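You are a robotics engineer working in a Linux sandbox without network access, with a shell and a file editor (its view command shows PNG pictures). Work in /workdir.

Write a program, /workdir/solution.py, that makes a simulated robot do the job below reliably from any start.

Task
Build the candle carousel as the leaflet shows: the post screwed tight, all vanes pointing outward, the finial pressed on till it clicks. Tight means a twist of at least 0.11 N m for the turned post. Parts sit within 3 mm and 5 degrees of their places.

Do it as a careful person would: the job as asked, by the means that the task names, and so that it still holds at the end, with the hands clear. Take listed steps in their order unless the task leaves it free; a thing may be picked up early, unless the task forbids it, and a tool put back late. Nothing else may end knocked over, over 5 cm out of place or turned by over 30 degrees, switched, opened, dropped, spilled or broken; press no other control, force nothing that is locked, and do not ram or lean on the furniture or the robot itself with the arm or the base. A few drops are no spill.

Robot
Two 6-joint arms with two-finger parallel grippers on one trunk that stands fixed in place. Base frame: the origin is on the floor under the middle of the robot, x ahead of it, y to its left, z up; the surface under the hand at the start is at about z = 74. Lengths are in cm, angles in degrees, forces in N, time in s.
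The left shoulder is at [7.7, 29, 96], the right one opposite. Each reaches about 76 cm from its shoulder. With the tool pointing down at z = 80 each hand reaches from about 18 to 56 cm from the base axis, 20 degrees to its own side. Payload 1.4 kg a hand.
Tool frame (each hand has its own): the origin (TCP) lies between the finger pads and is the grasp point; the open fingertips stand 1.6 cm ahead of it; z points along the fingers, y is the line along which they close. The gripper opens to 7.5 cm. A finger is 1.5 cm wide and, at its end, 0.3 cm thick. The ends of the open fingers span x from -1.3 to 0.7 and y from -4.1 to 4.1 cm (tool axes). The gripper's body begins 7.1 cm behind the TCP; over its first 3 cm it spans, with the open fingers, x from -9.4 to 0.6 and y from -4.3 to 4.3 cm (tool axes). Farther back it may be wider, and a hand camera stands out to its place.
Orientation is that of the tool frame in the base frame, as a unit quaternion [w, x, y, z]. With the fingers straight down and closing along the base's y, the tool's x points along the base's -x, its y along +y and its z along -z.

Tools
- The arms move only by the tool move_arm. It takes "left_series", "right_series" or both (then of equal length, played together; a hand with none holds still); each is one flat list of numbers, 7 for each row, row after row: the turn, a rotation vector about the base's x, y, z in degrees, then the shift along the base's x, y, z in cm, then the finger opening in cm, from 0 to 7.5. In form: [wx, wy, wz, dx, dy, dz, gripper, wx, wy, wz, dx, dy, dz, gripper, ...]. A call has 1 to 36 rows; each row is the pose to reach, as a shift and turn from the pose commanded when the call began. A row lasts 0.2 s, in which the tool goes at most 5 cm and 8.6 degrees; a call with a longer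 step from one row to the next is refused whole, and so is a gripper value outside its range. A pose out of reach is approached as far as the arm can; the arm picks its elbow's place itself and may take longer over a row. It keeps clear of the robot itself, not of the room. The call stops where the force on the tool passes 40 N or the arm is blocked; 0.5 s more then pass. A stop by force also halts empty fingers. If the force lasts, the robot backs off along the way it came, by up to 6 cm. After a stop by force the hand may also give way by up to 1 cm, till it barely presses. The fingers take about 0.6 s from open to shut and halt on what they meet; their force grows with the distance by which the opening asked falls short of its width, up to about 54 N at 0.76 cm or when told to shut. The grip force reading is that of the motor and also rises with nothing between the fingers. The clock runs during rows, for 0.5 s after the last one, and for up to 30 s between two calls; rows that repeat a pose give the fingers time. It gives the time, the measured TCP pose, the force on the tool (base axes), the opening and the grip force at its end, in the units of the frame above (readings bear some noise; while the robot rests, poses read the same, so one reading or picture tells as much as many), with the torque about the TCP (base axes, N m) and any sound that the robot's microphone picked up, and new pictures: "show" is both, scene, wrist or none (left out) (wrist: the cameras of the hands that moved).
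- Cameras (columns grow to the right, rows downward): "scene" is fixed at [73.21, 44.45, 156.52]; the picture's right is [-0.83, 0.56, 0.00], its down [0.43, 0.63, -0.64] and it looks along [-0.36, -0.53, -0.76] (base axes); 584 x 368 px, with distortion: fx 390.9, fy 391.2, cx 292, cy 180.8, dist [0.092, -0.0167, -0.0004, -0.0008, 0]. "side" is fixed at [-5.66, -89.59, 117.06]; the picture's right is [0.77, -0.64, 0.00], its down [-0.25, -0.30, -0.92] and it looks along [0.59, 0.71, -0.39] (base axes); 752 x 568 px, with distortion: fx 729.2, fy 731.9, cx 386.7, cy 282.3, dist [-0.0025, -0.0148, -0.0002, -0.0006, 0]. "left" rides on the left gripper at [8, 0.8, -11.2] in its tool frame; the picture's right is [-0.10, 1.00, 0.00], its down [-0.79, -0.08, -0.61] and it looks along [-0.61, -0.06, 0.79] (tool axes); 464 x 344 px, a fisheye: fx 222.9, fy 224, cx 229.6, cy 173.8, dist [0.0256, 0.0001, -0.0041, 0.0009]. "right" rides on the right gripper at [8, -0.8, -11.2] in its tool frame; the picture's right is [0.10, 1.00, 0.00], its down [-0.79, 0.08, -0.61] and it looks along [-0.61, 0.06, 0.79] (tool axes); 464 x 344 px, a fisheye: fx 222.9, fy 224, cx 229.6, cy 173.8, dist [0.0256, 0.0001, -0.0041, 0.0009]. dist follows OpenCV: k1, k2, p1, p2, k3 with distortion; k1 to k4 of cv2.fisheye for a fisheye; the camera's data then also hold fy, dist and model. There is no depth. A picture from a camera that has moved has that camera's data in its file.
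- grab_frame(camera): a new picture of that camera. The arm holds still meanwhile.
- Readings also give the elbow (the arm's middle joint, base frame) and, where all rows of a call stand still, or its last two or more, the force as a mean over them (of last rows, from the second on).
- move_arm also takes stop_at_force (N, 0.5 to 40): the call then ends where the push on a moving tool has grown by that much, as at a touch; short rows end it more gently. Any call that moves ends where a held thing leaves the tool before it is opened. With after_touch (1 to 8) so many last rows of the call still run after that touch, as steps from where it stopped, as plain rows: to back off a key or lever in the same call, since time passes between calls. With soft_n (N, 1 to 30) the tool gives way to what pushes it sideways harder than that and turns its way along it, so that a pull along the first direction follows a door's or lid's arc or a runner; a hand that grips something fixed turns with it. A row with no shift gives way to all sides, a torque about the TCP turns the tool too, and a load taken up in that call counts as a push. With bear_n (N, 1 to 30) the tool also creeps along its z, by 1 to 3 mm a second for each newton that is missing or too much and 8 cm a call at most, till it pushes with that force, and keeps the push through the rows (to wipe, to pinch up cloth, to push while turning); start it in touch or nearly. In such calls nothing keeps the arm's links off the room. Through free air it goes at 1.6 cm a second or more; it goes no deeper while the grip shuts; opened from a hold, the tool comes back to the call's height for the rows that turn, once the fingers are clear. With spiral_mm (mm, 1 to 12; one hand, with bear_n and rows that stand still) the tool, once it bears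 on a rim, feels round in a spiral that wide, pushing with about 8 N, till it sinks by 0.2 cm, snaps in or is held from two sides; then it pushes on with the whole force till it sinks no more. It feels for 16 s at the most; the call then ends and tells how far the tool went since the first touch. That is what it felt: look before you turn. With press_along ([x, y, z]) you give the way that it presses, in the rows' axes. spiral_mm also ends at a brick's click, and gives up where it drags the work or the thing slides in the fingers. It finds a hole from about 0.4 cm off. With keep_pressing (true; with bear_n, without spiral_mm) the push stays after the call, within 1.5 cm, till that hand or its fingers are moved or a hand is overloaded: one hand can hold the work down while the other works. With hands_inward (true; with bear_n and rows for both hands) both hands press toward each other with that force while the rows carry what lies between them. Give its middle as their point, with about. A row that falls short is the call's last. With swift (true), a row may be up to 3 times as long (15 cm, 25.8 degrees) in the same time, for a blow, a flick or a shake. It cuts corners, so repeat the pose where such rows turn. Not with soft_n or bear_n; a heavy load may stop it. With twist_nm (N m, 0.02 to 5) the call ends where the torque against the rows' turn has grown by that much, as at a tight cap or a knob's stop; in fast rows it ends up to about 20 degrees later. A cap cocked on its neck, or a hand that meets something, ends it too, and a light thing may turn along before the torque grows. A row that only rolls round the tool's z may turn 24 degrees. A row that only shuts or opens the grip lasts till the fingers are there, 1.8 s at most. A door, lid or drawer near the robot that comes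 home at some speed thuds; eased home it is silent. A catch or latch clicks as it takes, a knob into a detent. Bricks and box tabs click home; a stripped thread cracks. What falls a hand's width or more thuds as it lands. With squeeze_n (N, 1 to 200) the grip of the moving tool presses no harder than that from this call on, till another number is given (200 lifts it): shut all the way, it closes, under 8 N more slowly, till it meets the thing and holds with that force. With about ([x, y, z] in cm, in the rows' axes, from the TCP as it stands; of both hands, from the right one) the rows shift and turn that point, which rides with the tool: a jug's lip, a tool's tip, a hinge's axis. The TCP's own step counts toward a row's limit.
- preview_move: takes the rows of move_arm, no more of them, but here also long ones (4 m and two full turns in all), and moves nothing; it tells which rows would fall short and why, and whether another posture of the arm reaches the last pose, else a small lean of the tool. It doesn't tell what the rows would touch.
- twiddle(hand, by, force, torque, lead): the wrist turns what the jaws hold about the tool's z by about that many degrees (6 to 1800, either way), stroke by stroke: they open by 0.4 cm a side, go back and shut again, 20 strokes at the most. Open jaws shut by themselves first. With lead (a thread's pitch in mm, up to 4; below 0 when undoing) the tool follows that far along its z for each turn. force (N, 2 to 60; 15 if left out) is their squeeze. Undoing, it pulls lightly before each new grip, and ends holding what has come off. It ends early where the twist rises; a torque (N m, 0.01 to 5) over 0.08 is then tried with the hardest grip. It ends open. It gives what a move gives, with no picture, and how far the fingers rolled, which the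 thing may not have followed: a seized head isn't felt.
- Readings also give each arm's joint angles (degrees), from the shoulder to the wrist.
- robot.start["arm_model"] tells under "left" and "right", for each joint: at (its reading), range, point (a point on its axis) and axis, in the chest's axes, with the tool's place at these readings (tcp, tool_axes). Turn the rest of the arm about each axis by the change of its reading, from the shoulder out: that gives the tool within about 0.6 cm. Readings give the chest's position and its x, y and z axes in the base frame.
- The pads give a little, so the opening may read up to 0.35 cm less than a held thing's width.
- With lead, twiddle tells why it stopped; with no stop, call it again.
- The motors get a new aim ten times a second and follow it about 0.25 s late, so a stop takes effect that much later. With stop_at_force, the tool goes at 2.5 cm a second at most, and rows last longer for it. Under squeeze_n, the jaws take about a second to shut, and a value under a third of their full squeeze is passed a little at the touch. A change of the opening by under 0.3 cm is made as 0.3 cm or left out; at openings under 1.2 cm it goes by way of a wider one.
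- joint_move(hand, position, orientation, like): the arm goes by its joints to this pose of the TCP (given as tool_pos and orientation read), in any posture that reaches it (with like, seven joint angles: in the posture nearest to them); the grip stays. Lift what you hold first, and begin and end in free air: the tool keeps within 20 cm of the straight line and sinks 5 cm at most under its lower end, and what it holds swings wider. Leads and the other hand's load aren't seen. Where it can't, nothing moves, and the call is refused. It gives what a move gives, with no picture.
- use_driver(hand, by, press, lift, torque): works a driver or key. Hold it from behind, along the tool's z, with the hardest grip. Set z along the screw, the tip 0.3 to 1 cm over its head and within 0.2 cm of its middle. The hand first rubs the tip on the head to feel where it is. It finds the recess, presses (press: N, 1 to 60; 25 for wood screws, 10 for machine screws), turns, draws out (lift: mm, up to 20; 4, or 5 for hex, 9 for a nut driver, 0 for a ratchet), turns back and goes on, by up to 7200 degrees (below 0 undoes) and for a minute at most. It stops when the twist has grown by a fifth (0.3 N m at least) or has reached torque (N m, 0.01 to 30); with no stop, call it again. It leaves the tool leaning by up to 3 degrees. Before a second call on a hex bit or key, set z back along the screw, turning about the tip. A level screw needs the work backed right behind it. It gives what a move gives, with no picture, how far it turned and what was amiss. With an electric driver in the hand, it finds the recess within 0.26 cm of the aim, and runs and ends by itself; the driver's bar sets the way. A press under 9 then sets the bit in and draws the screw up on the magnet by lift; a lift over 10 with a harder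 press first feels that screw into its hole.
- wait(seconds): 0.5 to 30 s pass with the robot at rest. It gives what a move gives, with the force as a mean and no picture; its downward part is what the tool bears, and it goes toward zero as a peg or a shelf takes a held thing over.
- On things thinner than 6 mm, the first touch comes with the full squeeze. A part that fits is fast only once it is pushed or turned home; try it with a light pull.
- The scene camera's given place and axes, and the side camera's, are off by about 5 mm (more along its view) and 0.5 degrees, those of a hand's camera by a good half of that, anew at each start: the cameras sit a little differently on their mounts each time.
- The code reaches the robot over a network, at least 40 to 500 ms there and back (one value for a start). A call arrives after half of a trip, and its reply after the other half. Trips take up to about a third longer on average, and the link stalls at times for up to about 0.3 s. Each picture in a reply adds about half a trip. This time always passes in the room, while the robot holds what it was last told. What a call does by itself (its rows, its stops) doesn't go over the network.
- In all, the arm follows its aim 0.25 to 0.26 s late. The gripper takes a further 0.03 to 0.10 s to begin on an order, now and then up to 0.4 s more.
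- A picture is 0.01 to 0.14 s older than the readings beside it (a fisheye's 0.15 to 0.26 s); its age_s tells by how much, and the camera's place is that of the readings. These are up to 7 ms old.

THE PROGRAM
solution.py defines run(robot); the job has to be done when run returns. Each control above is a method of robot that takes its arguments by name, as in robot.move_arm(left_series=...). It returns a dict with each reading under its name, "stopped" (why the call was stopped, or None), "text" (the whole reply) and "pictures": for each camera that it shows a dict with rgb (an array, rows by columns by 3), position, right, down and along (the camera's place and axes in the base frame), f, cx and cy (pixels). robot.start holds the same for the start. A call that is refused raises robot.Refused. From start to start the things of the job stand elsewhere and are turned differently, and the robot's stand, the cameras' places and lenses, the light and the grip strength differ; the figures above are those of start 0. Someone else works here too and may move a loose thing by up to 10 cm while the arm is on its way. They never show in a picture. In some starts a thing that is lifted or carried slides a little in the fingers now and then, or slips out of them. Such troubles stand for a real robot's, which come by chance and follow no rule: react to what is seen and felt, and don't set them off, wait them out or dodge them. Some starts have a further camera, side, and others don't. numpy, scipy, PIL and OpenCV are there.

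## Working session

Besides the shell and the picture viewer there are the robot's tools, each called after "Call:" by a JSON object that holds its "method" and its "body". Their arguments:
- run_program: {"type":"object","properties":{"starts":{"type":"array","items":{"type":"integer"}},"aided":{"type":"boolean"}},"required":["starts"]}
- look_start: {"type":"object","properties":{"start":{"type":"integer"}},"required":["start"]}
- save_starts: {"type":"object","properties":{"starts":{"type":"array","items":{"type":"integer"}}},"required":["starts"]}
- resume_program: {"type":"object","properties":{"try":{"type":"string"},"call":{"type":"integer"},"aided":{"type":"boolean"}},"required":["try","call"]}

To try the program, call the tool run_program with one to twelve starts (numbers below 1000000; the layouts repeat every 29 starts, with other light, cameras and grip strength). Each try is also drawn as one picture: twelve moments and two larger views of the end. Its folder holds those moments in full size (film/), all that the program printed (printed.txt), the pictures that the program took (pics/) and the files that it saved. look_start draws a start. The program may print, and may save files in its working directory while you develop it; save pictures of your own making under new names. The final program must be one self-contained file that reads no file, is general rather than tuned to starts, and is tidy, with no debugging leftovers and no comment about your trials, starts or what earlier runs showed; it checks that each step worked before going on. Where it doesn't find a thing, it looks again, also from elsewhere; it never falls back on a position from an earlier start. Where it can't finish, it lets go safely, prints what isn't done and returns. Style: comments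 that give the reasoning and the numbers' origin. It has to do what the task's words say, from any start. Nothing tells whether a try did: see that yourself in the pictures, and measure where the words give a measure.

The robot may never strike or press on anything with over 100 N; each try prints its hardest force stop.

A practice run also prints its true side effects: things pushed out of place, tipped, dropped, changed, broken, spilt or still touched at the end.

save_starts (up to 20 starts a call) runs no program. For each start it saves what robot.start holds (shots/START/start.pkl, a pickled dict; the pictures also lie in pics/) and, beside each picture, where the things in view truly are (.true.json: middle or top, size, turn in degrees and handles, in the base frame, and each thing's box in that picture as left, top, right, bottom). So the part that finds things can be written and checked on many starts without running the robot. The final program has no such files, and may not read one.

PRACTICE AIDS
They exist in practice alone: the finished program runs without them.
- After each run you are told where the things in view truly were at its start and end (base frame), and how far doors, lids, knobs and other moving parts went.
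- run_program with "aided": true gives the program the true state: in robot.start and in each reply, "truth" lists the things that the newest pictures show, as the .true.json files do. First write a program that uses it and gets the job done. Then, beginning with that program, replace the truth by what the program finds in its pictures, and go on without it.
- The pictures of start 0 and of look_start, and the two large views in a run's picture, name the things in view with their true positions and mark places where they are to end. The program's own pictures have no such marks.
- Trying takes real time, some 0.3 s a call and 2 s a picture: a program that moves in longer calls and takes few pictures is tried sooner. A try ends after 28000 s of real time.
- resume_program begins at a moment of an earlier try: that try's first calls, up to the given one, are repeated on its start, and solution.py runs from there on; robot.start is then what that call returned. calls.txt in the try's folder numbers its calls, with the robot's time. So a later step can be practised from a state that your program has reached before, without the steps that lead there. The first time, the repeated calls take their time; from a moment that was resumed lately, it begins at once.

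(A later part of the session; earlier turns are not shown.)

Call:
{"method": "run_program", "body": {"starts": [111,112,113,114,115,116,117,118,119,120,126,128], "aided": true}}

```text
start 111: the program ran to its end; ended at 2402 s after 1141 calls; force stops 0; side effects: none; picture: runs/042_start111/film.png
truly, at the start (base frame, cm): round carousel base middle [58.6, -9.5, 75.5], turned -178.0 degrees; brass candle socket middle [34.1, 11.8, 75.6], turned 83.0 degrees; small red taper middle [50.4, 28.8, 78.0], turned -90.0 degrees; brass candle socket middle [33.9, 18.8, 75.6], turned 112.0 degrees; small red taper middle [50.4, 21.6, 78.0], turned -90.0 degrees; brass candle socket middle [61.8, 34.0, 75.6], turned 86.0 degrees; small red taper middle [50.4, 14.4, 78.0], turned -90.0 degrees; brass candle socket middle [57.6, 27.6, 75.6], turned 66.0 degrees; small red taper middle [50.4, 7.2, 78.0], turned -90.0 degrees; vane hub middle [64.8, -28.4, 76.4], turned 171.0 degrees; wooden vane middle [35.6, -33.9, 75.3], turned -127.0 degrees; wooden vane middle [36.5, -13.6, 75.3], turned 66.0 degrees; wooden vane middle [53.6, -31.3, 75.3], turned -139.0 degrees; wooden vane middle [36.5, -48.9, 75.3], turned -88.0 degrees; wooden vane middle [65.0, -50.1, 75.3], turned -42.0 degrees; wooden vane middle [51.5, -46.4, 75.3], turned 102.0 degrees
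truly, at the end (base frame, cm): round carousel base middle [40.1, -9.2, 75.5], turned -145.0 degrees; brass candle socket middle [41.4, -2.1, 76.3], turned 79.0 degrees; small red taper middle [47.2, -10.4, 79.6], turned -144.0 degrees; brass candle socket middle [38.9, -16.2, 76.3], turned 108.0 degrees; small red taper middle [33.0, -7.9, 79.6], turned 52.0 degrees; brass candle socket middle [47.2, -10.4, 76.3], turned 77.0 degrees; small red taper middle [38.9, -16.2, 79.6], turned -54.0 degrees; brass candle socket middle [33.0, -7.9, 76.3], turned 177.0 degrees; small red taper middle [41.4, -2.1, 79.6], turned -127.0 degrees; vane hub middle [40.1, -9.1, 92.4], turned -21.0 degrees; wooden vane middle [46.6, -11.6, 92.1], turned -21.0 degrees; wooden vane middle [34.7, -13.5, 92.1], turned -141.0 degrees; wooden vane middle [33.6, -6.6, 92.1], turned 159.0 degrees; wooden vane middle [39.0, -2.3, 92.1], turned 99.0 degrees; wooden vane middle [41.2, -16.0, 92.1], turned -81.0 degrees; wooden vane middle [45.5, -4.8, 92.1], turned 39.0 degrees
Setback: no way was found to take the socket
Setback: no way was found to take the vane
Setback: the vane lies otherwise than it seemed
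Setback: the finial lies otherwise than it seemed
Setback: the right arm was stopped: out of reach
END None calls 1140 cpu 168

start 112: the program ran to its end; ended at 1813 s after 925 calls; force stops 0; side effects: none; picture: runs/042_start112/film.png
truly, at the start (base frame, cm): round carousel base middle [38.0, -5.3, 75.5], turned -118.0 degrees; brass candle socket middle [48.5, 40.1, 75.6], turned 12.0 degrees; small red taper middle [40.4, 33.8, 78.0], turned -90.0 degrees; brass candle socket middle [57.2, 24.6, 75.6], turned 93.0 degrees; small red taper middle [40.4, 26.6, 78.0], turned -90.0 degrees; brass candle socket middle [63.8, 16.1, 75.6], turned 2.0 degrees; small red taper middle [40.4, 19.4, 78.0], turned -90.0 degrees; brass candle socket middle [48.7, 15.3, 75.6], turned 179.0 degrees; small red taper middle [40.4, 12.2, 78.0], turned -90.0 degrees; vane hub middle [56.4, -27.4, 76.4], turned -20.0 degrees; wooden vane middle [35.2, -21.5, 76.4], turned 0.0 degrees; wooden vane middle [35.2, -26.7, 76.4], turned 0.0 degrees; wooden vane middle [26.0, -26.1, 75.3], turned -120.0 degrees; wooden vane middle [52.5, -50.8, 75.3], turned -137.0 degrees; wooden vane middle [25.1, -37.8, 75.3], turned -119.0 degrees; wooden vane middle [45.5, -28.1, 75.3], turned -105.0 degrees
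truly, at the end (base frame, cm): round carousel base middle [34.3, -4.2, 75.5], turned -126.0 degrees; brass candle socket middle [41.5, -3.1, 76.3], turned -33.0 degrees; small red taper middle [33.2, 2.9, 79.6], turned -110.0 degrees; brass candle socket middle [33.3, 2.9, 76.3], turned 42.0 degrees; small red taper middle [41.5, -3.1, 79.6], turned -95.0 degrees; brass candle socket middle [27.2, -5.3, 76.3], turned -34.0 degrees; small red taper middle [27.2, -5.3, 79.6], turned 84.0 degrees; brass candle socket middle [35.5, -11.3, 76.3], turned -142.0 degrees; small red taper middle [35.5, -11.3, 79.6], turned -20.0 degrees; vane hub middle [34.3, -4.2, 92.4], turned 175.0 degrees; wooden vane middle [31.4, 2.1, 92.1], turned 115.0 degrees; wooden vane middle [38.3, 1.5, 92.1], turned 55.0 degrees; wooden vane middle [41.3, -4.7, 92.1], turned -5.0 degrees; wooden vane middle [37.3, -10.5, 92.1], turned -65.0 degrees; wooden vane middle [30.4, -9.9, 92.1], turned -125.0 degrees; wooden vane middle [27.4, -3.7, 92.1], turned 175.0 degrees
Setback: the left arm has no free way
Setback: the left arm has no free way
END None calls 924 cpu 206

start 113: the program ran to its end; ended at 1900 s after 1052 calls; force stops 0; side effects: none; picture: runs/042_start113/film.png
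truly, at the start (base frame, cm): round carousel base middle [53.9, 1.4, 75.5], turned 100.0 degrees; brass candle socket middle [58.6, 46.1, 75.6], turned 78.0 degrees; small red taper middle [50.4, 38.8, 78.0], turned -90.0 degrees; brass candle socket middle [57.7, 24.4, 75.6], turned -131.0 degrees; small red taper middle [50.4, 31.6, 78.0], turned -90.0 degrees; brass candle socket middle [34.2, 37.6, 75.6], turned -10.0 degrees; small red taper middle [50.4, 24.4, 78.0], turned -90.0 degrees; brass candle socket middle [65.5, 36.9, 75.6], turned -39.0 degrees; small red taper middle [50.4, 17.2, 78.0], turned -90.0 degrees; vane hub middle [51.2, -21.2, 76.4], turned -51.0 degrees; wooden vane middle [63.0, -29.0, 75.3], turned 57.0 degrees; wooden vane middle [34.4, 2.4, 75.3], turned 86.0 degrees; wooden vane middle [45.5, -47.9, 74.8], turned -30.0 degrees; wooden vane middle [35.0, -11.1, 75.3], turned 155.0 degrees; wooden vane middle [61.3, -18.2, 75.3], turned 79.0 degrees; wooden vane middle [53.8, -40.7, 75.3], turned 164.0 degrees
truly, at the end (base frame, cm): round carousel base middle [38.4, 3.9, 75.5], turned 127.0 degrees; brass candle socket middle [45.5, 2.9, 76.3], turned 16.0 degrees; small red taper middle [39.4, 11.1, 79.6], turned -143.0 degrees; brass candle socket middle [31.3, 4.9, 76.3], turned -8.0 degrees; small red taper middle [45.5, 2.9, 79.6], turned -127.0 degrees; brass candle socket middle [39.4, 11.0, 76.3], turned -12.0 degrees; small red taper middle [37.3, -3.2, 79.6], turned 52.0 degrees; brass candle socket middle [37.3, -3.2, 76.3], turned 37.0 degrees; small red taper middle [31.3, 4.9, 79.6], turned 53.0 degrees; vane hub middle [38.4, 3.9, 92.4], turned 111.0 degrees; wooden vane middle [40.8, -2.6, 92.1], turned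 -69.0 degrees; wooden vane middle [31.5, 5.0, 92.1], turned 171.0 degrees; wooden vane middle [45.2, 2.8, 92.1], turned -9.0 degrees; wooden vane middle [35.9, 10.4, 92.1], turned 111.0 degrees; wooden vane middle [42.8, 9.3, 92.1], turned 51.0 degrees; wooden vane middle [34.0, -1.5, 92.1], turned -129.0 degrees
END None calls 1051 cpu 155

start 114: the program ran to its end; ended at 1825 s after 1016 calls; force stops 0; side effects: none; picture: runs/042_start114/film.png
truly, at the start (base frame, cm): round carousel base middle [39.6, 1.0, 75.5], turned 18.0 degrees; brass candle socket middle [46.5, 52.5, 75.6], turned 119.0 degrees; small red taper middle [50.4, 38.8, 78.0], turned -90.0 degrees; brass candle socket middle [34.0, 18.7, 75.6], turned 76.0 degrees; small red taper middle [50.4, 31.6, 78.0], turned -90.0 degrees; brass candle socket middle [36.0, 39.1, 75.6], turned -31.0 degrees; small red taper middle [50.4, 24.4, 78.0], turned -90.0 degrees; brass candle socket middle [67.3, 26.7, 75.6], turned 0.0 degrees; small red taper middle [50.4, 17.2, 78.0], turned -90.0 degrees; vane hub middle [62.7, -15.4, 76.4], turned 95.0 degrees; wooden vane middle [52.7, -24.2, 75.3], turned -125.0 degrees; wooden vane middle [61.7, -27.3, 75.3], turned -92.0 degrees; wooden vane middle [34.8, -41.3, 75.3], turned -148.0 degrees; wooden vane middle [59.9, -44.3, 75.3], turned -94.0 degrees; wooden vane middle [32.8, -28.4, 75.3], turned 84.0 degrees; wooden vane middle [45.2, -42.5, 76.4], turned 0.0 degrees
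truly, at the end (base frame, cm): round carousel base middle [36.9, 4.6, 75.5], turned 10.0 degrees; brass candle socket middle [32.7, -1.3, 76.3], turned -85.0 degrees; small red taper middle [31.0, 8.7, 79.6], turned -126.0 degrees; brass candle socket middle [31.0, 8.7, 76.3], turned 84.0 degrees; small red taper middle [41.0, 10.4, 79.6], turned -170.0 degrees; brass candle socket middle [41.1, 10.5, 76.3], turned -114.0 degrees; small red taper middle [32.8, -1.3, 79.6], turned 116.0 degrees; brass candle socket middle [42.8, 0.4, 76.3], turned -16.0 degrees; small red taper middle [42.8, 0.4, 79.6], turned -142.0 degrees; vane hub middle [36.9, 4.6, 92.4], turned -93.0 degrees; wooden vane middle [37.3, 11.6, 92.1], turned 87.0 degrees; wooden vane middle [36.6, -2.3, 92.1], turned -93.0 degrees; wooden vane middle [42.7, 0.8, 92.1], turned -33.0 degrees; wooden vane middle [43.1, 7.8, 92.1], turned 27.0 degrees; wooden vane middle [31.1, 8.4, 92.1], turned 147.0 degrees; wooden vane middle [30.7, 1.5, 92.1], turned -153.0 degrees
Setback: the right camera found no place to watch from
END None calls 1015 cpu 146

start 115: the program ran to its end; ended at 2880 s after 1332 calls; force stops 0; side effects: none; picture: runs/042_start115/film.png
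truly, at the start (base frame, cm): round carousel base middle [51.8, 7.6, 75.5], turned 106.0 degrees; brass candle socket middle [29.2, 16.0, 75.6], turned 3.0 degrees; small red taper middle [45.4, 43.8, 78.0], turned -90.0 degrees; brass candle socket middle [50.9, 55.7, 75.6], turned 30.0 degrees; small red taper middle [45.4, 36.6, 78.0], turned -90.0 degrees; brass candle socket middle [35.4, 49.4, 75.6], turned 127.0 degrees; small red taper middle [45.4, 29.4, 78.0], turned -90.0 degrees; brass candle socket middle [68.3, 19.1, 75.6], turned 85.0 degrees; small red taper middle [45.4, 22.2, 78.0], turned -90.0 degrees; vane hub middle [48.1, -14.0, 76.4], turned 154.0 degrees; wooden vane middle [34.6, 10.3, 75.3], turned 73.0 degrees; wooden vane middle [31.1, -35.9, 75.3], turned 82.0 degrees; wooden vane middle [50.2, -41.5, 75.3], turned -119.0 degrees; wooden vane middle [31.0, -24.8, 75.3], turned -108.0 degrees; wooden vane middle [35.0, -2.3, 75.3], turned 84.0 degrees; wooden vane middle [28.8, -6.7, 75.3], turned 82.0 degrees
truly, at the end (base frame, cm): round carousel base middle [35.8, 2.7, 75.5], turned 64.0 degrees; brass candle socket middle [33.5, 9.6, 76.3], turned 19.0 degrees; small red taper middle [42.6, 5.1, 79.6], turned -133.0 degrees; brass candle socket middle [38.1, -4.1, 76.3], turned 125.0 degrees; small red taper middle [33.5, 9.6, 79.6], turned -116.0 degrees; brass candle socket middle [42.6, 5.1, 76.3], turned 90.0 degrees; small red taper middle [29.0, 0.5, 79.6], turned 81.0 degrees; brass candle socket middle [29.0, 0.4, 76.3], turned 75.0 degrees; small red taper middle [38.1, -4.1, 79.6], turned 168.0 degrees; vane hub middle [35.8, 2.7, 92.4], turned -50.0 degrees; wooden vane middle [38.2, 9.2, 92.1], turned 70.0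 degrees; wooden vane middle [28.9, 1.5, 92.1], turned -170.0 degrees; wooden vane middle [33.4, -3.8, 92.1], turned -110.0 degrees; wooden vane middle [40.2, -2.6, 92.1], turned -50.0 degrees; wooden vane middle [31.3, 8.1, 92.1], turned 130.0 degrees; wooden vane middle [42.6, 3.9, 92.1], turned 10.0 degrees
Setback: the post can't be brought to its place as it is held
Setback: the post is not where it was
Setback: the left arm was stopped: stopped in row 16 (left hand): the held thing left the tool; the commanded pose is now the measured one
Setback: the vane is not where it was
Setback: the vane is not where it was
END None calls 1331 cpu 230

start 116: the program ran to its end; ended at 3127 s after 1267 calls; force stops 0; side effects: none; picture: runs/042_start116/film.png
truly, at the start (base frame, cm): round carousel base middle [52.4, -12.8, 75.5], turned -4.0 degrees; brass candle socket middle [62.7, 5.5, 75.6], turned 167.0 degrees; small red taper middle [45.4, 28.8, 78.0], turned -90.0 degrees; brass candle socket middle [30.1, -2.5, 75.6], turned 57.0 degrees; small red taper middle [45.4, 21.6, 78.0], turned -90.0 degrees; brass candle socket middle [40.7, 13.4, 75.6], turned -101.0 degrees; small red taper middle [45.4, 14.4, 78.0], turned -90.0 degrees; brass candle socket middle [30.1, -10.2, 75.6], turned 79.0 degrees; small red taper middle [45.4, 7.2, 78.0], turned -90.0 degrees; vane hub middle [53.3, -29.1, 76.4], turned -92.0 degrees; wooden vane middle [34.6, -17.0, 75.3], turned 81.0 degrees; wooden vane middle [33.6, -53.1, 75.8], turned -33.0 degrees; wooden vane middle [45.7, -45.8, 75.3], turned 100.0 degrees; wooden vane middle [29.6, -32.0, 75.3], turned -76.0 degrees; wooden vane middle [58.4, -42.2, 75.3], turned -62.0 degrees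; wooden vane middle [54.3, -58.1, 75.3], turned 164.0 degrees
truly, at the end (base frame, cm): round carousel base middle [35.7, -6.1, 75.5], turned 3.0 degrees; brass candle socket middle [30.3, -1.3, 76.3], turned 134.0 degrees; small red taper middle [30.3, -1.3, 79.6], turned -132.0 degrees; brass candle socket middle [30.9, -11.4, 76.3], turned -120.0 degrees; small red taper middle [40.5, -0.7, 79.6], turned -147.0 degrees; brass candle socket middle [40.5, -0.7, 76.3], turned -89.0 degrees; small red taper middle [30.9, -11.4, 79.6], turned 47.0 degrees; brass candle socket middle [41.0, -10.8, 76.3], turned 107.0 degrees; small red taper middle [41.0, -10.8, 79.6], turned -107.0 degrees; vane hub middle [35.7, -6.0, 92.4], turned 111.0 degrees; wooden vane middle [28.9, -3.6, 91.4], turned 97.0 degrees; wooden vane middle [33.1, 0.4, 92.1], turned 111.0 degrees; wooden vane middle [28.8, -5.0, 92.0], turned 171.0 degrees; wooden vane middle [40.0, -0.6, 92.1], turned 51.0 degrees; wooden vane middle [38.2, -12.5, 92.1], turned -69.0 degrees; wooden vane middle [42.5, -7.1, 92.1], turned -9.0 degrees
Setback: the right arm can't reach that far
Setback: the vane is not where it was
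Setback: the vane is not where it was
Setback: operands could not be broadcast together with shapes (3,3) (0,) 
Setback: operands could not be broadcast together with shapes (3,3) (0,) 
Setback: operands could not be broadcast together with shapes (3,3) (0,) 
Setback: operands could not be broadcast together with shapes (3,3) (0,) 
END operands could not be broadcast together with shapes (3,3) (0,)  calls 1266 cpu 491

start 117: the program ran to its end; ended at 2095 s after 1022 calls; force stops 0; side effects: none; picture: runs/042_start117/film.png
truly, at the start (base frame, cm): round carousel base middle [64.1, 10.9, 75.5], turned 4.0 degrees; brass candle socket middle [47.0, 9.3, 75.6], turned -148.0 degrees; small red taper middle [40.4, 38.8, 78.0], turned -90.0 degrees; brass candle socket middle [27.6, 21.8, 75.7], turned 67.0 degrees; small red taper middle [40.4, 31.6, 78.0], turned -90.0 degrees; brass candle socket middle [47.8, 19.3, 75.6], turned 163.0 degrees; small red taper middle [40.4, 24.4, 78.0], turned -90.0 degrees; brass candle socket middle [54.1, 26.4, 75.6], turned 6.0 degrees; small red taper middle [40.4, 17.2, 78.0], turned -90.0 degrees; vane hub middle [53.4, -20.6, 76.4], turned -45.0 degrees; wooden vane middle [47.6, -1.0, 75.3], turned 105.0 degrees; wooden vane middle [35.2, -21.7, 76.4], turned 0.0 degrees; wooden vane middle [26.3, -23.5, 75.3], turned -66.0 degrees; wooden vane middle [26.5, -7.0, 75.3], turned 82.0 degrees; wooden vane middle [40.8, -48.1, 75.3], turned 26.0 degrees; wooden vane middle [41.8, -37.7, 75.3], turned 149.0 degrees
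truly, at the end (base frame, cm): round carousel base middle [34.1, 4.2, 75.5], turned -64.0 degrees; brass candle socket middle [31.8, -2.6, 76.3], turned 70.0 degrees; small red taper middle [40.9, 2.0, 79.6], turned -153.0 degrees; brass candle socket middle [40.9, 1.9, 76.3], turned 87.0 degrees; small red taper middle [31.8, -2.6, 79.6], turned 43.0 degrees; brass candle socket middle [27.3, 6.6, 76.3], turned -63.0 degrees; small red taper middle [27.3, 6.6, 79.6], turned -108.0 degrees; brass candle socket middle [36.4, 11.0, 76.3], turned -47.0 degrees; small red taper middle [36.3, 11.0, 79.6], turned -109.0 degrees; vane hub middle [34.1, 4.2, 92.4], turned 125.0 degrees; wooden vane middle [31.1, -2.1, 92.1], turned -115.0 degrees; wooden vane middle [37.0, 10.5, 92.1], turned 65.0 degrees; wooden vane middle [38.0, -1.5, 92.1], turned -55.0 degrees; wooden vane middle [30.1, 9.9, 92.1], turned 125.0 degrees; wooden vane middle [27.1, 3.6, 92.1], turned -175.0 degrees; wooden vane middle [41.0, 4.9, 92.1], turned 5.0 degrees
Setback: the socket is not where it was
END None calls 1021 cpu 147

start 118: the program ran to its end; ended at 2280 s after 1306 calls; force stops 0; side effects: none; picture: runs/042_start118/film.png
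truly, at the start (base frame, cm): round carousel base middle [49.4, -2.4, 75.5], turned -71.0 degrees; brass candle socket middle [52.6, 31.7, 75.6], turned 67.0 degrees; small red taper middle [45.4, 33.8, 78.0], turned -90.0 degrees; brass candle socket middle [50.7, 23.1, 75.6], turned 43.0 degrees; small red taper middle [45.4, 26.6, 78.0], turned -90.0 degrees; brass candle socket middle [28.5, 35.1, 75.6], turned 102.0 degrees; small red taper middle [45.4, 19.4, 78.0], turned -90.0 degrees; brass candle socket middle [32.8, 4.4, 75.6], turned 163.0 degrees; small red taper middle [45.4, 12.2, 78.0], turned -90.0 degrees; vane hub middle [57.2, -29.8, 76.4], turned 168.0 degrees; wooden vane middle [44.3, -23.2, 75.3], turned 35.0 degrees; wooden vane middle [29.8, -21.8, 75.3], turned 58.0 degrees; wooden vane middle [28.8, -10.1, 75.3], turned 149.0 degrees; wooden vane middle [46.4, -45.5, 75.3], turned 8.0 degrees; wooden vane middle [44.0, -36.9, 75.3], turned -153.0 degrees; wooden vane middle [62.4, -47.6, 75.3], turned -140.0 degrees
truly, at the end (base frame, cm): round carousel base middle [36.2, -1.5, 75.5], turned -80.0 degrees; brass candle socket middle [32.1, -7.3, 76.3], turned -103.0 degrees; small red taper middle [40.4, 4.4, 79.6], turned -154.0 degrees; brass candle socket middle [42.1, -5.6, 76.3], turned -1.0 degrees; small red taper middle [30.4, 2.7, 79.6], turned -144.0 degrees; brass candle socket middle [40.4, 4.4, 76.3], turned 63.0 degrees; small red taper middle [32.1, -7.3, 79.6], turned 54.0 degrees; brass candle socket middle [30.4, 2.7, 76.3], turned 122.0 degrees; small red taper middle [42.1, -5.6, 79.6], turned -125.0 degrees; vane hub middle [36.3, -1.5, 92.4], turned 99.0 degrees; wooden vane middle [30.9, -5.8, 92.1],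 turned -141.0 degrees; wooden vane middle [37.3, -8.3, 92.1], turned -81.0 degrees; wooden vane middle [29.8, 1.1, 92.1], turned 159.0 degrees; wooden vane middle [35.2, 5.4, 92.1], turned 99.0 degrees; wooden vane middle [41.7, 2.9, 92.1], turned 39.0 degrees; wooden vane middle [42.8, -3.9, 92.1], turned -21.0 degrees
Setback: the post is not where it was
Setback: the left arm was stopped: stopped in row 6 (left hand): the held thing left the tool; the commanded pose is now the measured one
Setback: the left arm can't reach that far
Setback: the left arm was stopped: stopped in row 9 (left hand): the held thing left the tool; the commanded pose is now the measured one
Setback: the taper doesn't sit in its place
END None calls 1305 cpu 187

start 119: the program ran to its end; ended at 1992 s after 978 calls; force stops 0; side effects: none; picture: runs/042_start119/film.png
truly, at the start (base frame, cm): round carousel base middle [52.6, -2.8, 75.5], turned -88.0 degrees; brass candle socket middle [61.5, 11.3, 75.6], turned -140.0 degrees; small red taper middle [50.4, 38.8, 78.0], turned -90.0 degrees; brass candle socket middle [63.2, 21.9, 75.6], turned -67.0 degrees; small red taper middle [50.4, 31.6, 78.0], turned -90.0 degrees; brass candle socket middle [37.1, 13.9, 75.6], turned -48.0 degrees; small red taper middle [50.4, 24.4, 78.0], turned -90.0 degrees; brass candle socket middle [32.3, 26.4, 75.6], turned 110.0 degrees; small red taper middle [50.4, 17.2, 78.0], turned -90.0 degrees; vane hub middle [52.9, -20.5, 76.4], turned -113.0 degrees; wooden vane middle [35.5, 2.5, 75.3], turned 4.0 degrees; wooden vane middle [59.7, -41.7, 75.3], turned 3.0 degrees; wooden vane middle [50.8, -35.1, 75.3], turned -166.0 degrees; wooden vane middle [33.7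, -30.9, 75.3], turned -51.0 degrees; wooden vane middle [44.6, -57.9, 75.3], turned -150.0 degrees; wooden vane middle [45.2, -42.5, 76.4], turned 0.0 degrees
truly, at the end (base frame, cm): round carousel base middle [39.4, 3.7, 75.5], turned -79.0 degrees; brass candle socket middle [43.4, 9.7, 76.3], turned -157.0 degrees; small red taper middle [43.4, 9.7, 79.6], turned -170.0 degrees; brass candle socket middle [45.4, -0.3, 76.3], turned 112.0 degrees; small red taper middle [33.5, 7.7, 79.6], turned -124.0 degrees; brass candle socket middle [35.4, -2.3, 76.3], turned -155.0 degrees; small red taper middle [45.4, -0.3, 79.6], turned -155.0 degrees; brass candle socket middle [33.4, 7.7, 76.3], turned 113.0 degrees; small red taper middle [35.4, -2.3, 79.6], turned 116.0 degrees; vane hub middle [39.3, 3.7, 92.4], turned 113.0 degrees; wooden vane middle [43.5, 9.3, 92.1], turned 53.0 degrees; wooden vane middle [36.6, 10.1, 92.1], turned 113.0 degrees; wooden vane middle [46.2, 2.9, 92.1], turned -7.0 degrees; wooden vane middle [32.4, 4.6, 92.1], turned 173.0 degrees; wooden vane middle [35.1, -1.8, 92.1], turned -127.0 degrees; wooden vane middle [42.0, -2.7, 92.1], turned -67.0 degrees
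Setback: the post lies otherwise than it seemed
Setback: the post is not where it was
Setback: the socket lies otherwise than it seemed
END None calls 977 cpu 176

start 120: the program ran to its end; ended at 2024 s after 1015 calls; force stops 0; side effects: none; picture: runs/042_start120/film.png
truly, at the start (base frame, cm): round carousel base middle [54.3, 4.8, 75.5], turned 24.0 degrees; brass candle socket middle [37.6, 23.3, 75.7], turned 11.0 degrees; small red taper middle [50.4, 43.8, 78.0], turned -90.0 degrees; brass candle socket middle [34.8, 50.2, 75.6], turned -40.0 degrees; small red taper middle [50.4, 36.6, 78.0], turned -90.0 degrees; brass candle socket middle [70.0, 40.4, 75.6], turned -117.0 degrees; small red taper middle [50.4, 29.4, 78.0], turned -90.0 degrees; brass candle socket middle [71.1, 19.8, 75.6], turned -78.0 degrees; small red taper middle [50.4, 22.2, 78.0], turned -90.0 degrees; vane hub middle [59.0, -16.3, 76.4], turned -81.0 degrees; wooden vane middle [45.2, -11.5, 76.4], turned 0.0 degrees; wooden vane middle [34.5, -12.9, 75.3], turned 103.0 degrees; wooden vane middle [34.7, 5.8, 75.3], turned 31.0 degrees; wooden vane middle [43.3, -44.5, 75.3], turned -30.0 degrees; wooden vane middle [58.5, -38.1, 75.3], turned -48.0 degrees; wooden vane middle [34.3, -26.0, 75.3], turned 86.0 degrees
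truly, at the end (base frame, cm): round carousel base middle [40.7, 6.6, 75.5], turned 53.0 degrees; brass candle socket middle [47.8, 7.6, 76.3], turned 60.0 degrees; small red taper middle [47.8, 7.6, 79.6], turned -143.0 degrees; brass candle socket middle [33.6, 5.6, 76.3], turned 115.0 degrees; small red taper middle [39.8, 13.7, 79.6], turned -128.0 degrees; brass candle socket middle [41.7, -0.5, 76.3], turned -69.0 degrees; small red taper middle [33.6, 5.6, 79.6], turned 72.0 degrees; brass candle socket middle [39.7, 13.7, 76.3], turned -138.0 degrees; small red taper middle [41.7, -0.5, 79.6], turned 74.0 degrees; vane hub middle [40.7, 6.6, 92.4], turned 84.0 degrees; wooden vane middle [41.4, 13.5, 92.1], turned 84.0 degrees; wooden vane middle [47.0, 9.4, 92.1], turned 24.0 degrees; wooden vane middle [39.9, -0.3, 92.1], turned -96.0 degrees; wooden vane middle [35.1, 10.7, 92.1], turned 144.0 degrees; wooden vane middle [46.3, 2.5, 92.1], turned -36.0 degrees; wooden vane middle [34.3, 3.8, 92.1], turned -156.0 degrees
Setback: the vane is not where it was
END None calls 1014 cpu 130

start 126: the program ran to its end; ended at 2749 s after 1463 calls; force stops 0; side effects: none; picture: runs/042_start126/film.png
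truly, at the start (base frame, cm): round carousel base middle [49.4, -2.6, 75.5], turned -107.0 degrees; brass candle socket middle [65.5, 31.9, 75.6], turned 43.0 degrees; small red taper middle [55.4, 33.8, 78.0], turned -90.0 degrees; brass candle socket middle [41.9, 42.8, 75.6], turned -115.0 degrees; small red taper middle [55.4, 26.6, 78.0], turned -90.0 degrees; brass candle socket middle [66.2, 20.8, 75.6], turned -111.0 degrees; small red taper middle [55.4, 19.4, 78.0], turned -90.0 degrees; brass candle socket middle [49.9, 13.7, 75.8], turned -145.0 degrees; small red taper middle [55.4, 12.2, 78.0], turned -90.0 degrees; vane hub middle [64.4, -53.8, 76.4], turned 176.0 degrees; wooden vane middle [40.8, -49.8, 75.3], turned -86.0 degrees; wooden vane middle [37.6, -24.3, 75.3], turned 73.0 degrees; wooden vane middle [57.4, -26.7, 75.3], turned -84.0 degrees; wooden vane middle [50.2, -37.1, 76.4], turned 0.0 degrees; wooden vane middle [62.7, -28.7, 75.3], turned 101.0 degrees; wooden vane middle [50.8, -58.1, 75.3], turned -151.0 degrees
truly, at the end (base frame, cm): round carousel base middle [42.3, -9.7, 75.5], turned -93.0 degrees; brass candle socket middle [47.1, -15.0, 76.3], turned 20.0 degrees; small red taper middle [47.7, -4.8, 79.6], turned -138.0 degrees; brass candle socket middle [47.7, -4.8, 76.3], turned -169.0 degrees; small red taper middle [37.6, -4.3, 79.6], turned -78.0 degrees; brass candle socket middle [36.9, -14.5, 76.3], turned -101.0 degrees; small red taper middle [36.9, -14.5, 79.6], turned -138.0 degrees; brass candle socket middle [37.6, -4.3, 76.3], turned -178.0 degrees; small red taper middle [47.1, -15.0, 79.6], turned -48.0 degrees; vane hub middle [42.3, -9.7, 92.4], turned 119.0 degrees; wooden vane middle [35.4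, -9.5, 92.1], turned 179.0 degrees; wooden vane middle [45.9, -3.7, 92.1], turned 59.0 degrees; wooden vane middle [49.3, -9.8, 92.1], turned -1.0 degrees; wooden vane middle [38.7, -15.6, 92.1], turned -121.0 degrees; wooden vane middle [39.0, -3.6, 92.1], turned 119.0 degrees; wooden vane middle [45.7, -15.7, 92.1], turned -61.0 degrees
Setback: no way was found to take the post
Setback: the left arm was stopped: out of reach
Setback: the left arm was stopped: out of reach
Setback: the finial could not be turned the right way
Setback: the finial lies otherwise than it seemed
Setback: the finial lies otherwise than it seemed
Setback: the finial lies otherwise than it seemed
Setback: the finial could not be turned the right way
END None calls 1460 cpu 203

start 128: the program ran to its end; ended at 2552 s after 1275 calls; force stops 0; side effects: none; picture: runs/042_start128/film.png
truly, at the start (base frame, cm): round carousel base middle [59.1, -0.5, 75.5], turned -90.0 degrees; brass candle socket middle [63.9, 30.8, 75.6], turned -136.0 degrees; small red taper middle [55.4, 33.8, 78.0], turned -90.0 degrees; brass candle socket middle [63.0, 18.2, 75.6], turned 41.0 degrees; small red taper middle [55.4, 26.6, 78.0], turned -90.0 degrees; brass candle socket middle [38.6, 18.9, 75.6], turned -18.0 degrees; small red taper middle [55.4, 19.4, 78.0], turned -90.0 degrees; brass candle socket middle [49.8, 33.7, 75.8], turned 65.0 degrees; small red taper middle [55.4, 12.2, 78.0], turned -90.0 degrees; vane hub middle [62.9, -23.8, 76.4], turned -77.0 degrees; wooden vane middle [43.9, -14.0, 75.3], turned 12.0 degrees; wooden vane middle [41.0, -41.0, 75.3], turned -119.0 degrees; wooden vane middle [43.0, -27.4, 75.0], turned -98.0 degrees; wooden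 vane middle [49.3, -40.1, 75.2], turned 88.0 degrees; wooden vane middle [66.7, -43.6, 75.3], turned -17.0 degrees; wooden vane middle [47.7, -52.7, 75.3], turned 129.0 degrees
truly, at the end (base frame, cm): round carousel base middle [41.2, -9.1, 75.5], turned -129.0 degrees; brass candle socket middle [34.0, -9.8, 76.3], turned -139.0 degrees; small red taper middle [48.3, -8.4, 79.6], turned -161.0 degrees; brass candle socket middle [48.4, -8.3, 76.3], turned -116.0 degrees; small red taper middle [34.0, -9.8, 79.6], turned -84.0 degrees; brass candle socket middle [42.0, -16.3, 76.3], turned 20.0 degrees; small red taper middle [40.6, -1.9, 79.6], turned -113.0 degrees; brass candle socket middle [40.5, -1.9, 76.3], turned -18.0 degrees; small red taper middle [42.0, -16.2, 79.6], turned -38.0 degrees; vane hub middle [41.2, -9.1, 92.4], turned 153.0 degrees; wooden vane middle [47.1, -5.3, 92.1], turned 33.0 degrees; wooden vane middle [35.1, -5.9, 92.1], turned 153.0 degrees; wooden vane middle [40.9, -2.1, 92.1], turned 93.0 degrees; wooden vane middle [35.4, -12.9, 92.1], turned -147.0 degrees; wooden vane middle [47.4, -12.2, 92.1], turned -27.0 degrees; wooden vane middle [41.6, -16.0, 92.1], turned -87.0 degrees
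Setback: the socket is not where it was
Setback: the socket is not where it was
Setback: the vane is not where it was
Setback: no way was found to take the vane
Setback: the vane can't be brought to its place as it is held
Setback: the right arm can't reach that far
Setback: the vane lies otherwise than it seemed
Setback: the vane is not where it was
Setback: the vane lies otherwise than it seemed
Setback: the vane is not where it was
END None calls 1274 cpu 203
```

```bash
cd /workdir; ls runs/042_start116 | head -80; grep -n "Setback\|Traceback\|Error\|line " runs/042_start116/trace.txt | head -60; tail -80 runs/042_start116/trace.txt | cut -c1-220
```

```text
calls.txt
end.pkl
f1124.pkl
f1156.pkl
f1188.pkl
f1219.pkl
f1253.pkl
f673.pkl
f981.pkl
film
film.png
pics
printed.txt
s108.pkl
s1110.pkl
s128.pkl
s145.pkl
s164.pkl
s219.pkl
s310.pkl
s316.pkl
s344.pkl
s372.pkl
s404.pkl
s431.pkl
s467.pkl
s47.pkl
s508.pkl
s542.pkl
s576.pkl
s618.pkl
s646.pkl
s682.pkl
s743.pkl
s795.pkl
s855.pkl
s91.pkl
s914.pkl
shots
solution.py
trace.txt
truth.json
538:[1156 2788s] FAILURE ValueError('operands could not be broadcast together with shapes (3,3) (0,) ') telling_views < settle < find_parts < make_out < search < recover < inspect < step < work
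539:[1156 2788s] Traceback (most recent call last):
540:  File "solution.py", line 2806, in work
543:  File "solution.py", line 2766, in step
546:  File "solution.py", line 2689, in inspect
549:  File "solution.py", line 1723, in recover
552:  File "solution.py", line 1689, in search
555:  File "solution.py", line 1703, in make_out
558:  File "solution.py", line 1235, in find_parts
561:  File "solution.py", line 1174, in settle
563:  File "solution.py", line 1150, in telling_views
566:ValueError: operands could not be broadcast together with shapes (3,3) (0,) 
576:[1188 2922s] FAILURE ValueError('operands could not be broadcast together with shapes (3,3) (0,) ') telling_views < settle < find_parts < make_out < search < recover < inspect < step < work
577:[1188 2922s] Traceback (most recent call last):
578:  File "solution.py", line 2806, in work
581:  File "solution.py", line 2766, in step
584:  File "solution.py", line 2689, in inspect
587:  File "solution.py", line 1723, in recover
590:  File "solution.py", line 1689, in search
593:  File "solution.py", line 1703, in make_out
596:  File "solution.py", line 1235, in find_parts
599:  File "solution.py", line 1174, in settle
601:  File "solution.py", line 1150, in telling_views
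604:ValueError: operands could not be broadcast together with shapes (3,3) (0,) 
616:[1219 3077s] FAILURE ValueError('operands could not be broadcast together with shapes (3,3) (0,) ') telling_views < settle < find_parts < make_out < search < recover < inspect < step < work
617:[1219 3077s] Traceback (most recent call last):
618:  File "solution.py", line 2806, in work
621:  File "solution.py", line 2766, in step
624:  File "solution.py", line 2689, in inspect
627:  File "solution.py", line 1723, in recover
630:  File "solution.py", line 1689, in search
633:  File "solution.py", line 1703, in make_out
636:  File "solution.py", line 1235, in find_parts
639:  File "solution.py", line 1174, in settle
641:  File "solution.py", line 1150, in telling_views
644:ValueError: operands could not be broadcast together with shapes (3,3) (0,) 
656:[1253 3245s] FAILURE ValueError('operands could not be broadcast together with shapes (3,3) (0,) ') telling_views < settle < find_parts < make_out < search < recover < inspect < step < work
657:[1253 3245s] Traceback (most recent call last):
658:  File "solution.py", line 2806, in work
661:  File "solution.py", line 2766, in step
664:  File "solution.py", line 2689, in inspect
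667:  File "solution.py", line 1723, in recover
670:  File "solution.py", line 1689, in search
673:  File "solution.py", line 1703, in make_out
676:  File "solution.py", line 1235, in find_parts
679:  File "solution.py", line 1174, in settle
681:  File "solution.py", line 1150, in telling_views
684:ValueError: operands could not be broadcast together with shapes (3,3) (0,) 
[1205 2993s] found 0 [] missing ['vane'] [[42.0, 2.0, 77.0], [43.0, -11.0, 77.0], [42.0, 1.0, 78.0]]
[1219 3037s] found 0 [] missing ['vane'] [[44.0, -11.0, 75.0], [36.0, -43.0, 77.0], [35.0, -45.0, 78.0]]
[1219 3046s] found 0 [] missing ['vane'] [[44.0, -10.0, 76.0], [36.0, -41.0, 77.0], [36.0, -43.0, 77.0]]
[1219 3055s] found 1 [('finial', ([ 35.6, -44.3,  77.2]), 107)] missing ['vane'] [[35.0, -42.0, 78.0], [37.0, -45.0, 78.0]]
[1219 3077s] FAILURE ValueError('operands could not be broadcast together with shapes (3,3) (0,) ') telling_views < settle < find_parts < make_out < search < recover < inspect < step < work
[1219 3077s] Traceback (most recent call last):
  File "solution.py", line 2806, in work
    if not self.step():
           ~~~~~~~~~^^
  File "solution.py", line 2766, in step
    self.inspect()
    ~~~~~~~~~~~~^^
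  File "solution.py", line 2689, in inspect
    self.recover(self.the("base").middle if gone else self.last_seen)
    ~~~~~~~~~~~~^^^^^^^^^^^^^^^^^^^^^^^^^^^^^^^^^^^^^^^^^^^^^^^^^^^^^
  File "solution.py", line 1723, in recover
    self.search(centre)
    ~~~~~~~~~~~^^^^^^^^
  File "solution.py", line 1689, in search
    return self.make_out(low, high, first)
           ~~~~~~~~~~~~~^^^^^^^^^^^^^^^^^^
  File "solution.py", line 1703, in make_out
    found, hints = find_parts(self.views, self.bench, known, low, high, least)
                   ~~~~~~~~~~^^^^^^^^^^^^^^^^^^^^^^^^^^^^^^^^^^^^^^^^^^^^^^^^^
  File "solution.py", line 1235, in find_parts
    shares = [settle(views, tries[0], [bench] + known + found)]
              ~~~~~~^^^^^^^^^^^^^^^^^^^^^^^^^^^^^^^^^^^^^^^^^^
  File "solution.py", line 1174, in settle
    views = telling_views(views, thing, scene, 6)
  File "solution.py", line 1150, in telling_views
    k = np.argmax(np.linalg.det(known + tells))
                                ~~~~~~^~~~~~~
ValueError: operands could not be broadcast together with shapes (3,3) (0,) 

[1228 3121s] guessed post 0.52 687 689
[1228 3124s] guessed post 0.53 685 688
[1228 3124s] inspect [('base', (0.82)), ('hub', (0.75)), ('taper', (0.57)), ('taper', (0.77)), ('taper', (0.88)), ('taper', (0.67)), ('vane', (0.77)), ('vane', (0.83)), ('vane', (0.89)), ('socket', (0.75)), ('vane', (0.7
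[1228 3124s] seated? vane 0.2 [-3.95 -1.78  1.69  0.18 -0.21  0.23]
[1238 3155s] found 0 [] missing ['vane'] [[35.0, -16.0, 76.0], [43.0, -11.0, 77.0], [35.0, -13.0, 77.0]]
[1238 3158s] found 0 [] missing ['vane'] [[36.0, -12.0, 79.0], [36.0, -12.0, 77.0], [34.0, -13.0, 77.0]]
[1238 3161s] found 0 [] missing ['vane'] [[43.0, -10.0, 77.0], [44.0, -10.0, 76.0], [36.0, -12.0, 77.0]]
[1253 3228s] found 0 [] missing ['vane'] [[67.0, -70.0, 76.0], [66.0, -71.0, 75.0], [65.0, -72.0, 75.0]]
[1253 3236s] found 0 [] missing ['vane'] [[50.0, -73.0, 75.0], [56.0, -71.0, 76.0], [64.0, -72.0, 75.0]]
[1253 3245s] found 0 [] missing ['vane'] [[58.0, -75.0, 75.0], [65.0, -73.0, 75.0], [67.0, -72.0, 76.0]]
[1253 3245s] FAILURE ValueError('operands could not be broadcast together with shapes (3,3) (0,) ') telling_views < settle < find_parts < make_out < search < recover < inspect < step < work
[1253 3245s] Traceback (most recent call last):
  File "solution.py", line 2806, in work
    if not self.step():
           ~~~~~~~~~^^
  File "solution.py", line 2766, in step
    self.inspect()
    ~~~~~~~~~~~~^^
  File "solution.py", line 2689, in inspect
    self.recover(self.the("base").middle if gone else self.last_seen)
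    ~~~~~~~~~~~~^^^^^^^^^^^^^^^^^^^^^^^^^^^^^^^^^^^^^^^^^^^^^^^^^^^^^
  File "solution.py", line 1723, in recover
    self.search(centre)
    ~~~~~~~~~~~^^^^^^^^
  File "solution.py", line 1689, in search
    return self.make_out(low, high, first)
           ~~~~~~~~~~~~~^^^^^^^^^^^^^^^^^^
  File "solution.py", line 1703, in make_out
    found, hints = find_parts(self.views, self.bench, known, low, high, least)
                   ~~~~~~~~~~^^^^^^^^^^^^^^^^^^^^^^^^^^^^^^^^^^^^^^^^^^^^^^^^^
  File "solution.py", line 1235, in find_parts
    shares = [settle(views, tries[0], [bench] + known + found)]
              ~~~~~~^^^^^^^^^^^^^^^^^^^^^^^^^^^^^^^^^^^^^^^^^^
  File "solution.py", line 1174, in settle
    views = telling_views(views, thing, scene, 6)
  File "solution.py", line 1150, in telling_views
    k = np.argmax(np.linalg.det(known + tells))
                                ~~~~~~^~~~~~~
ValueError: operands could not be broadcast together with shapes (3,3) (0,) 

[1256 3271s] put finial [ 45.7 -33.1  75.5] 102 0
[1258 3280s] look finial 0.78 [0.07 0.06 0.23]
[1260 3284s] down [-0.21 -0.02 -0.43  0.03 -0.12  0.05]
[1264 3289s] guessed finial 0.75 34 41
[1264 3289s] look finial 0.92 [ 0.57 -0.48  0.35]
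[1266 3296s] END operands could not be broadcast together with shapes (3,3) (0,)  cpu 491
```

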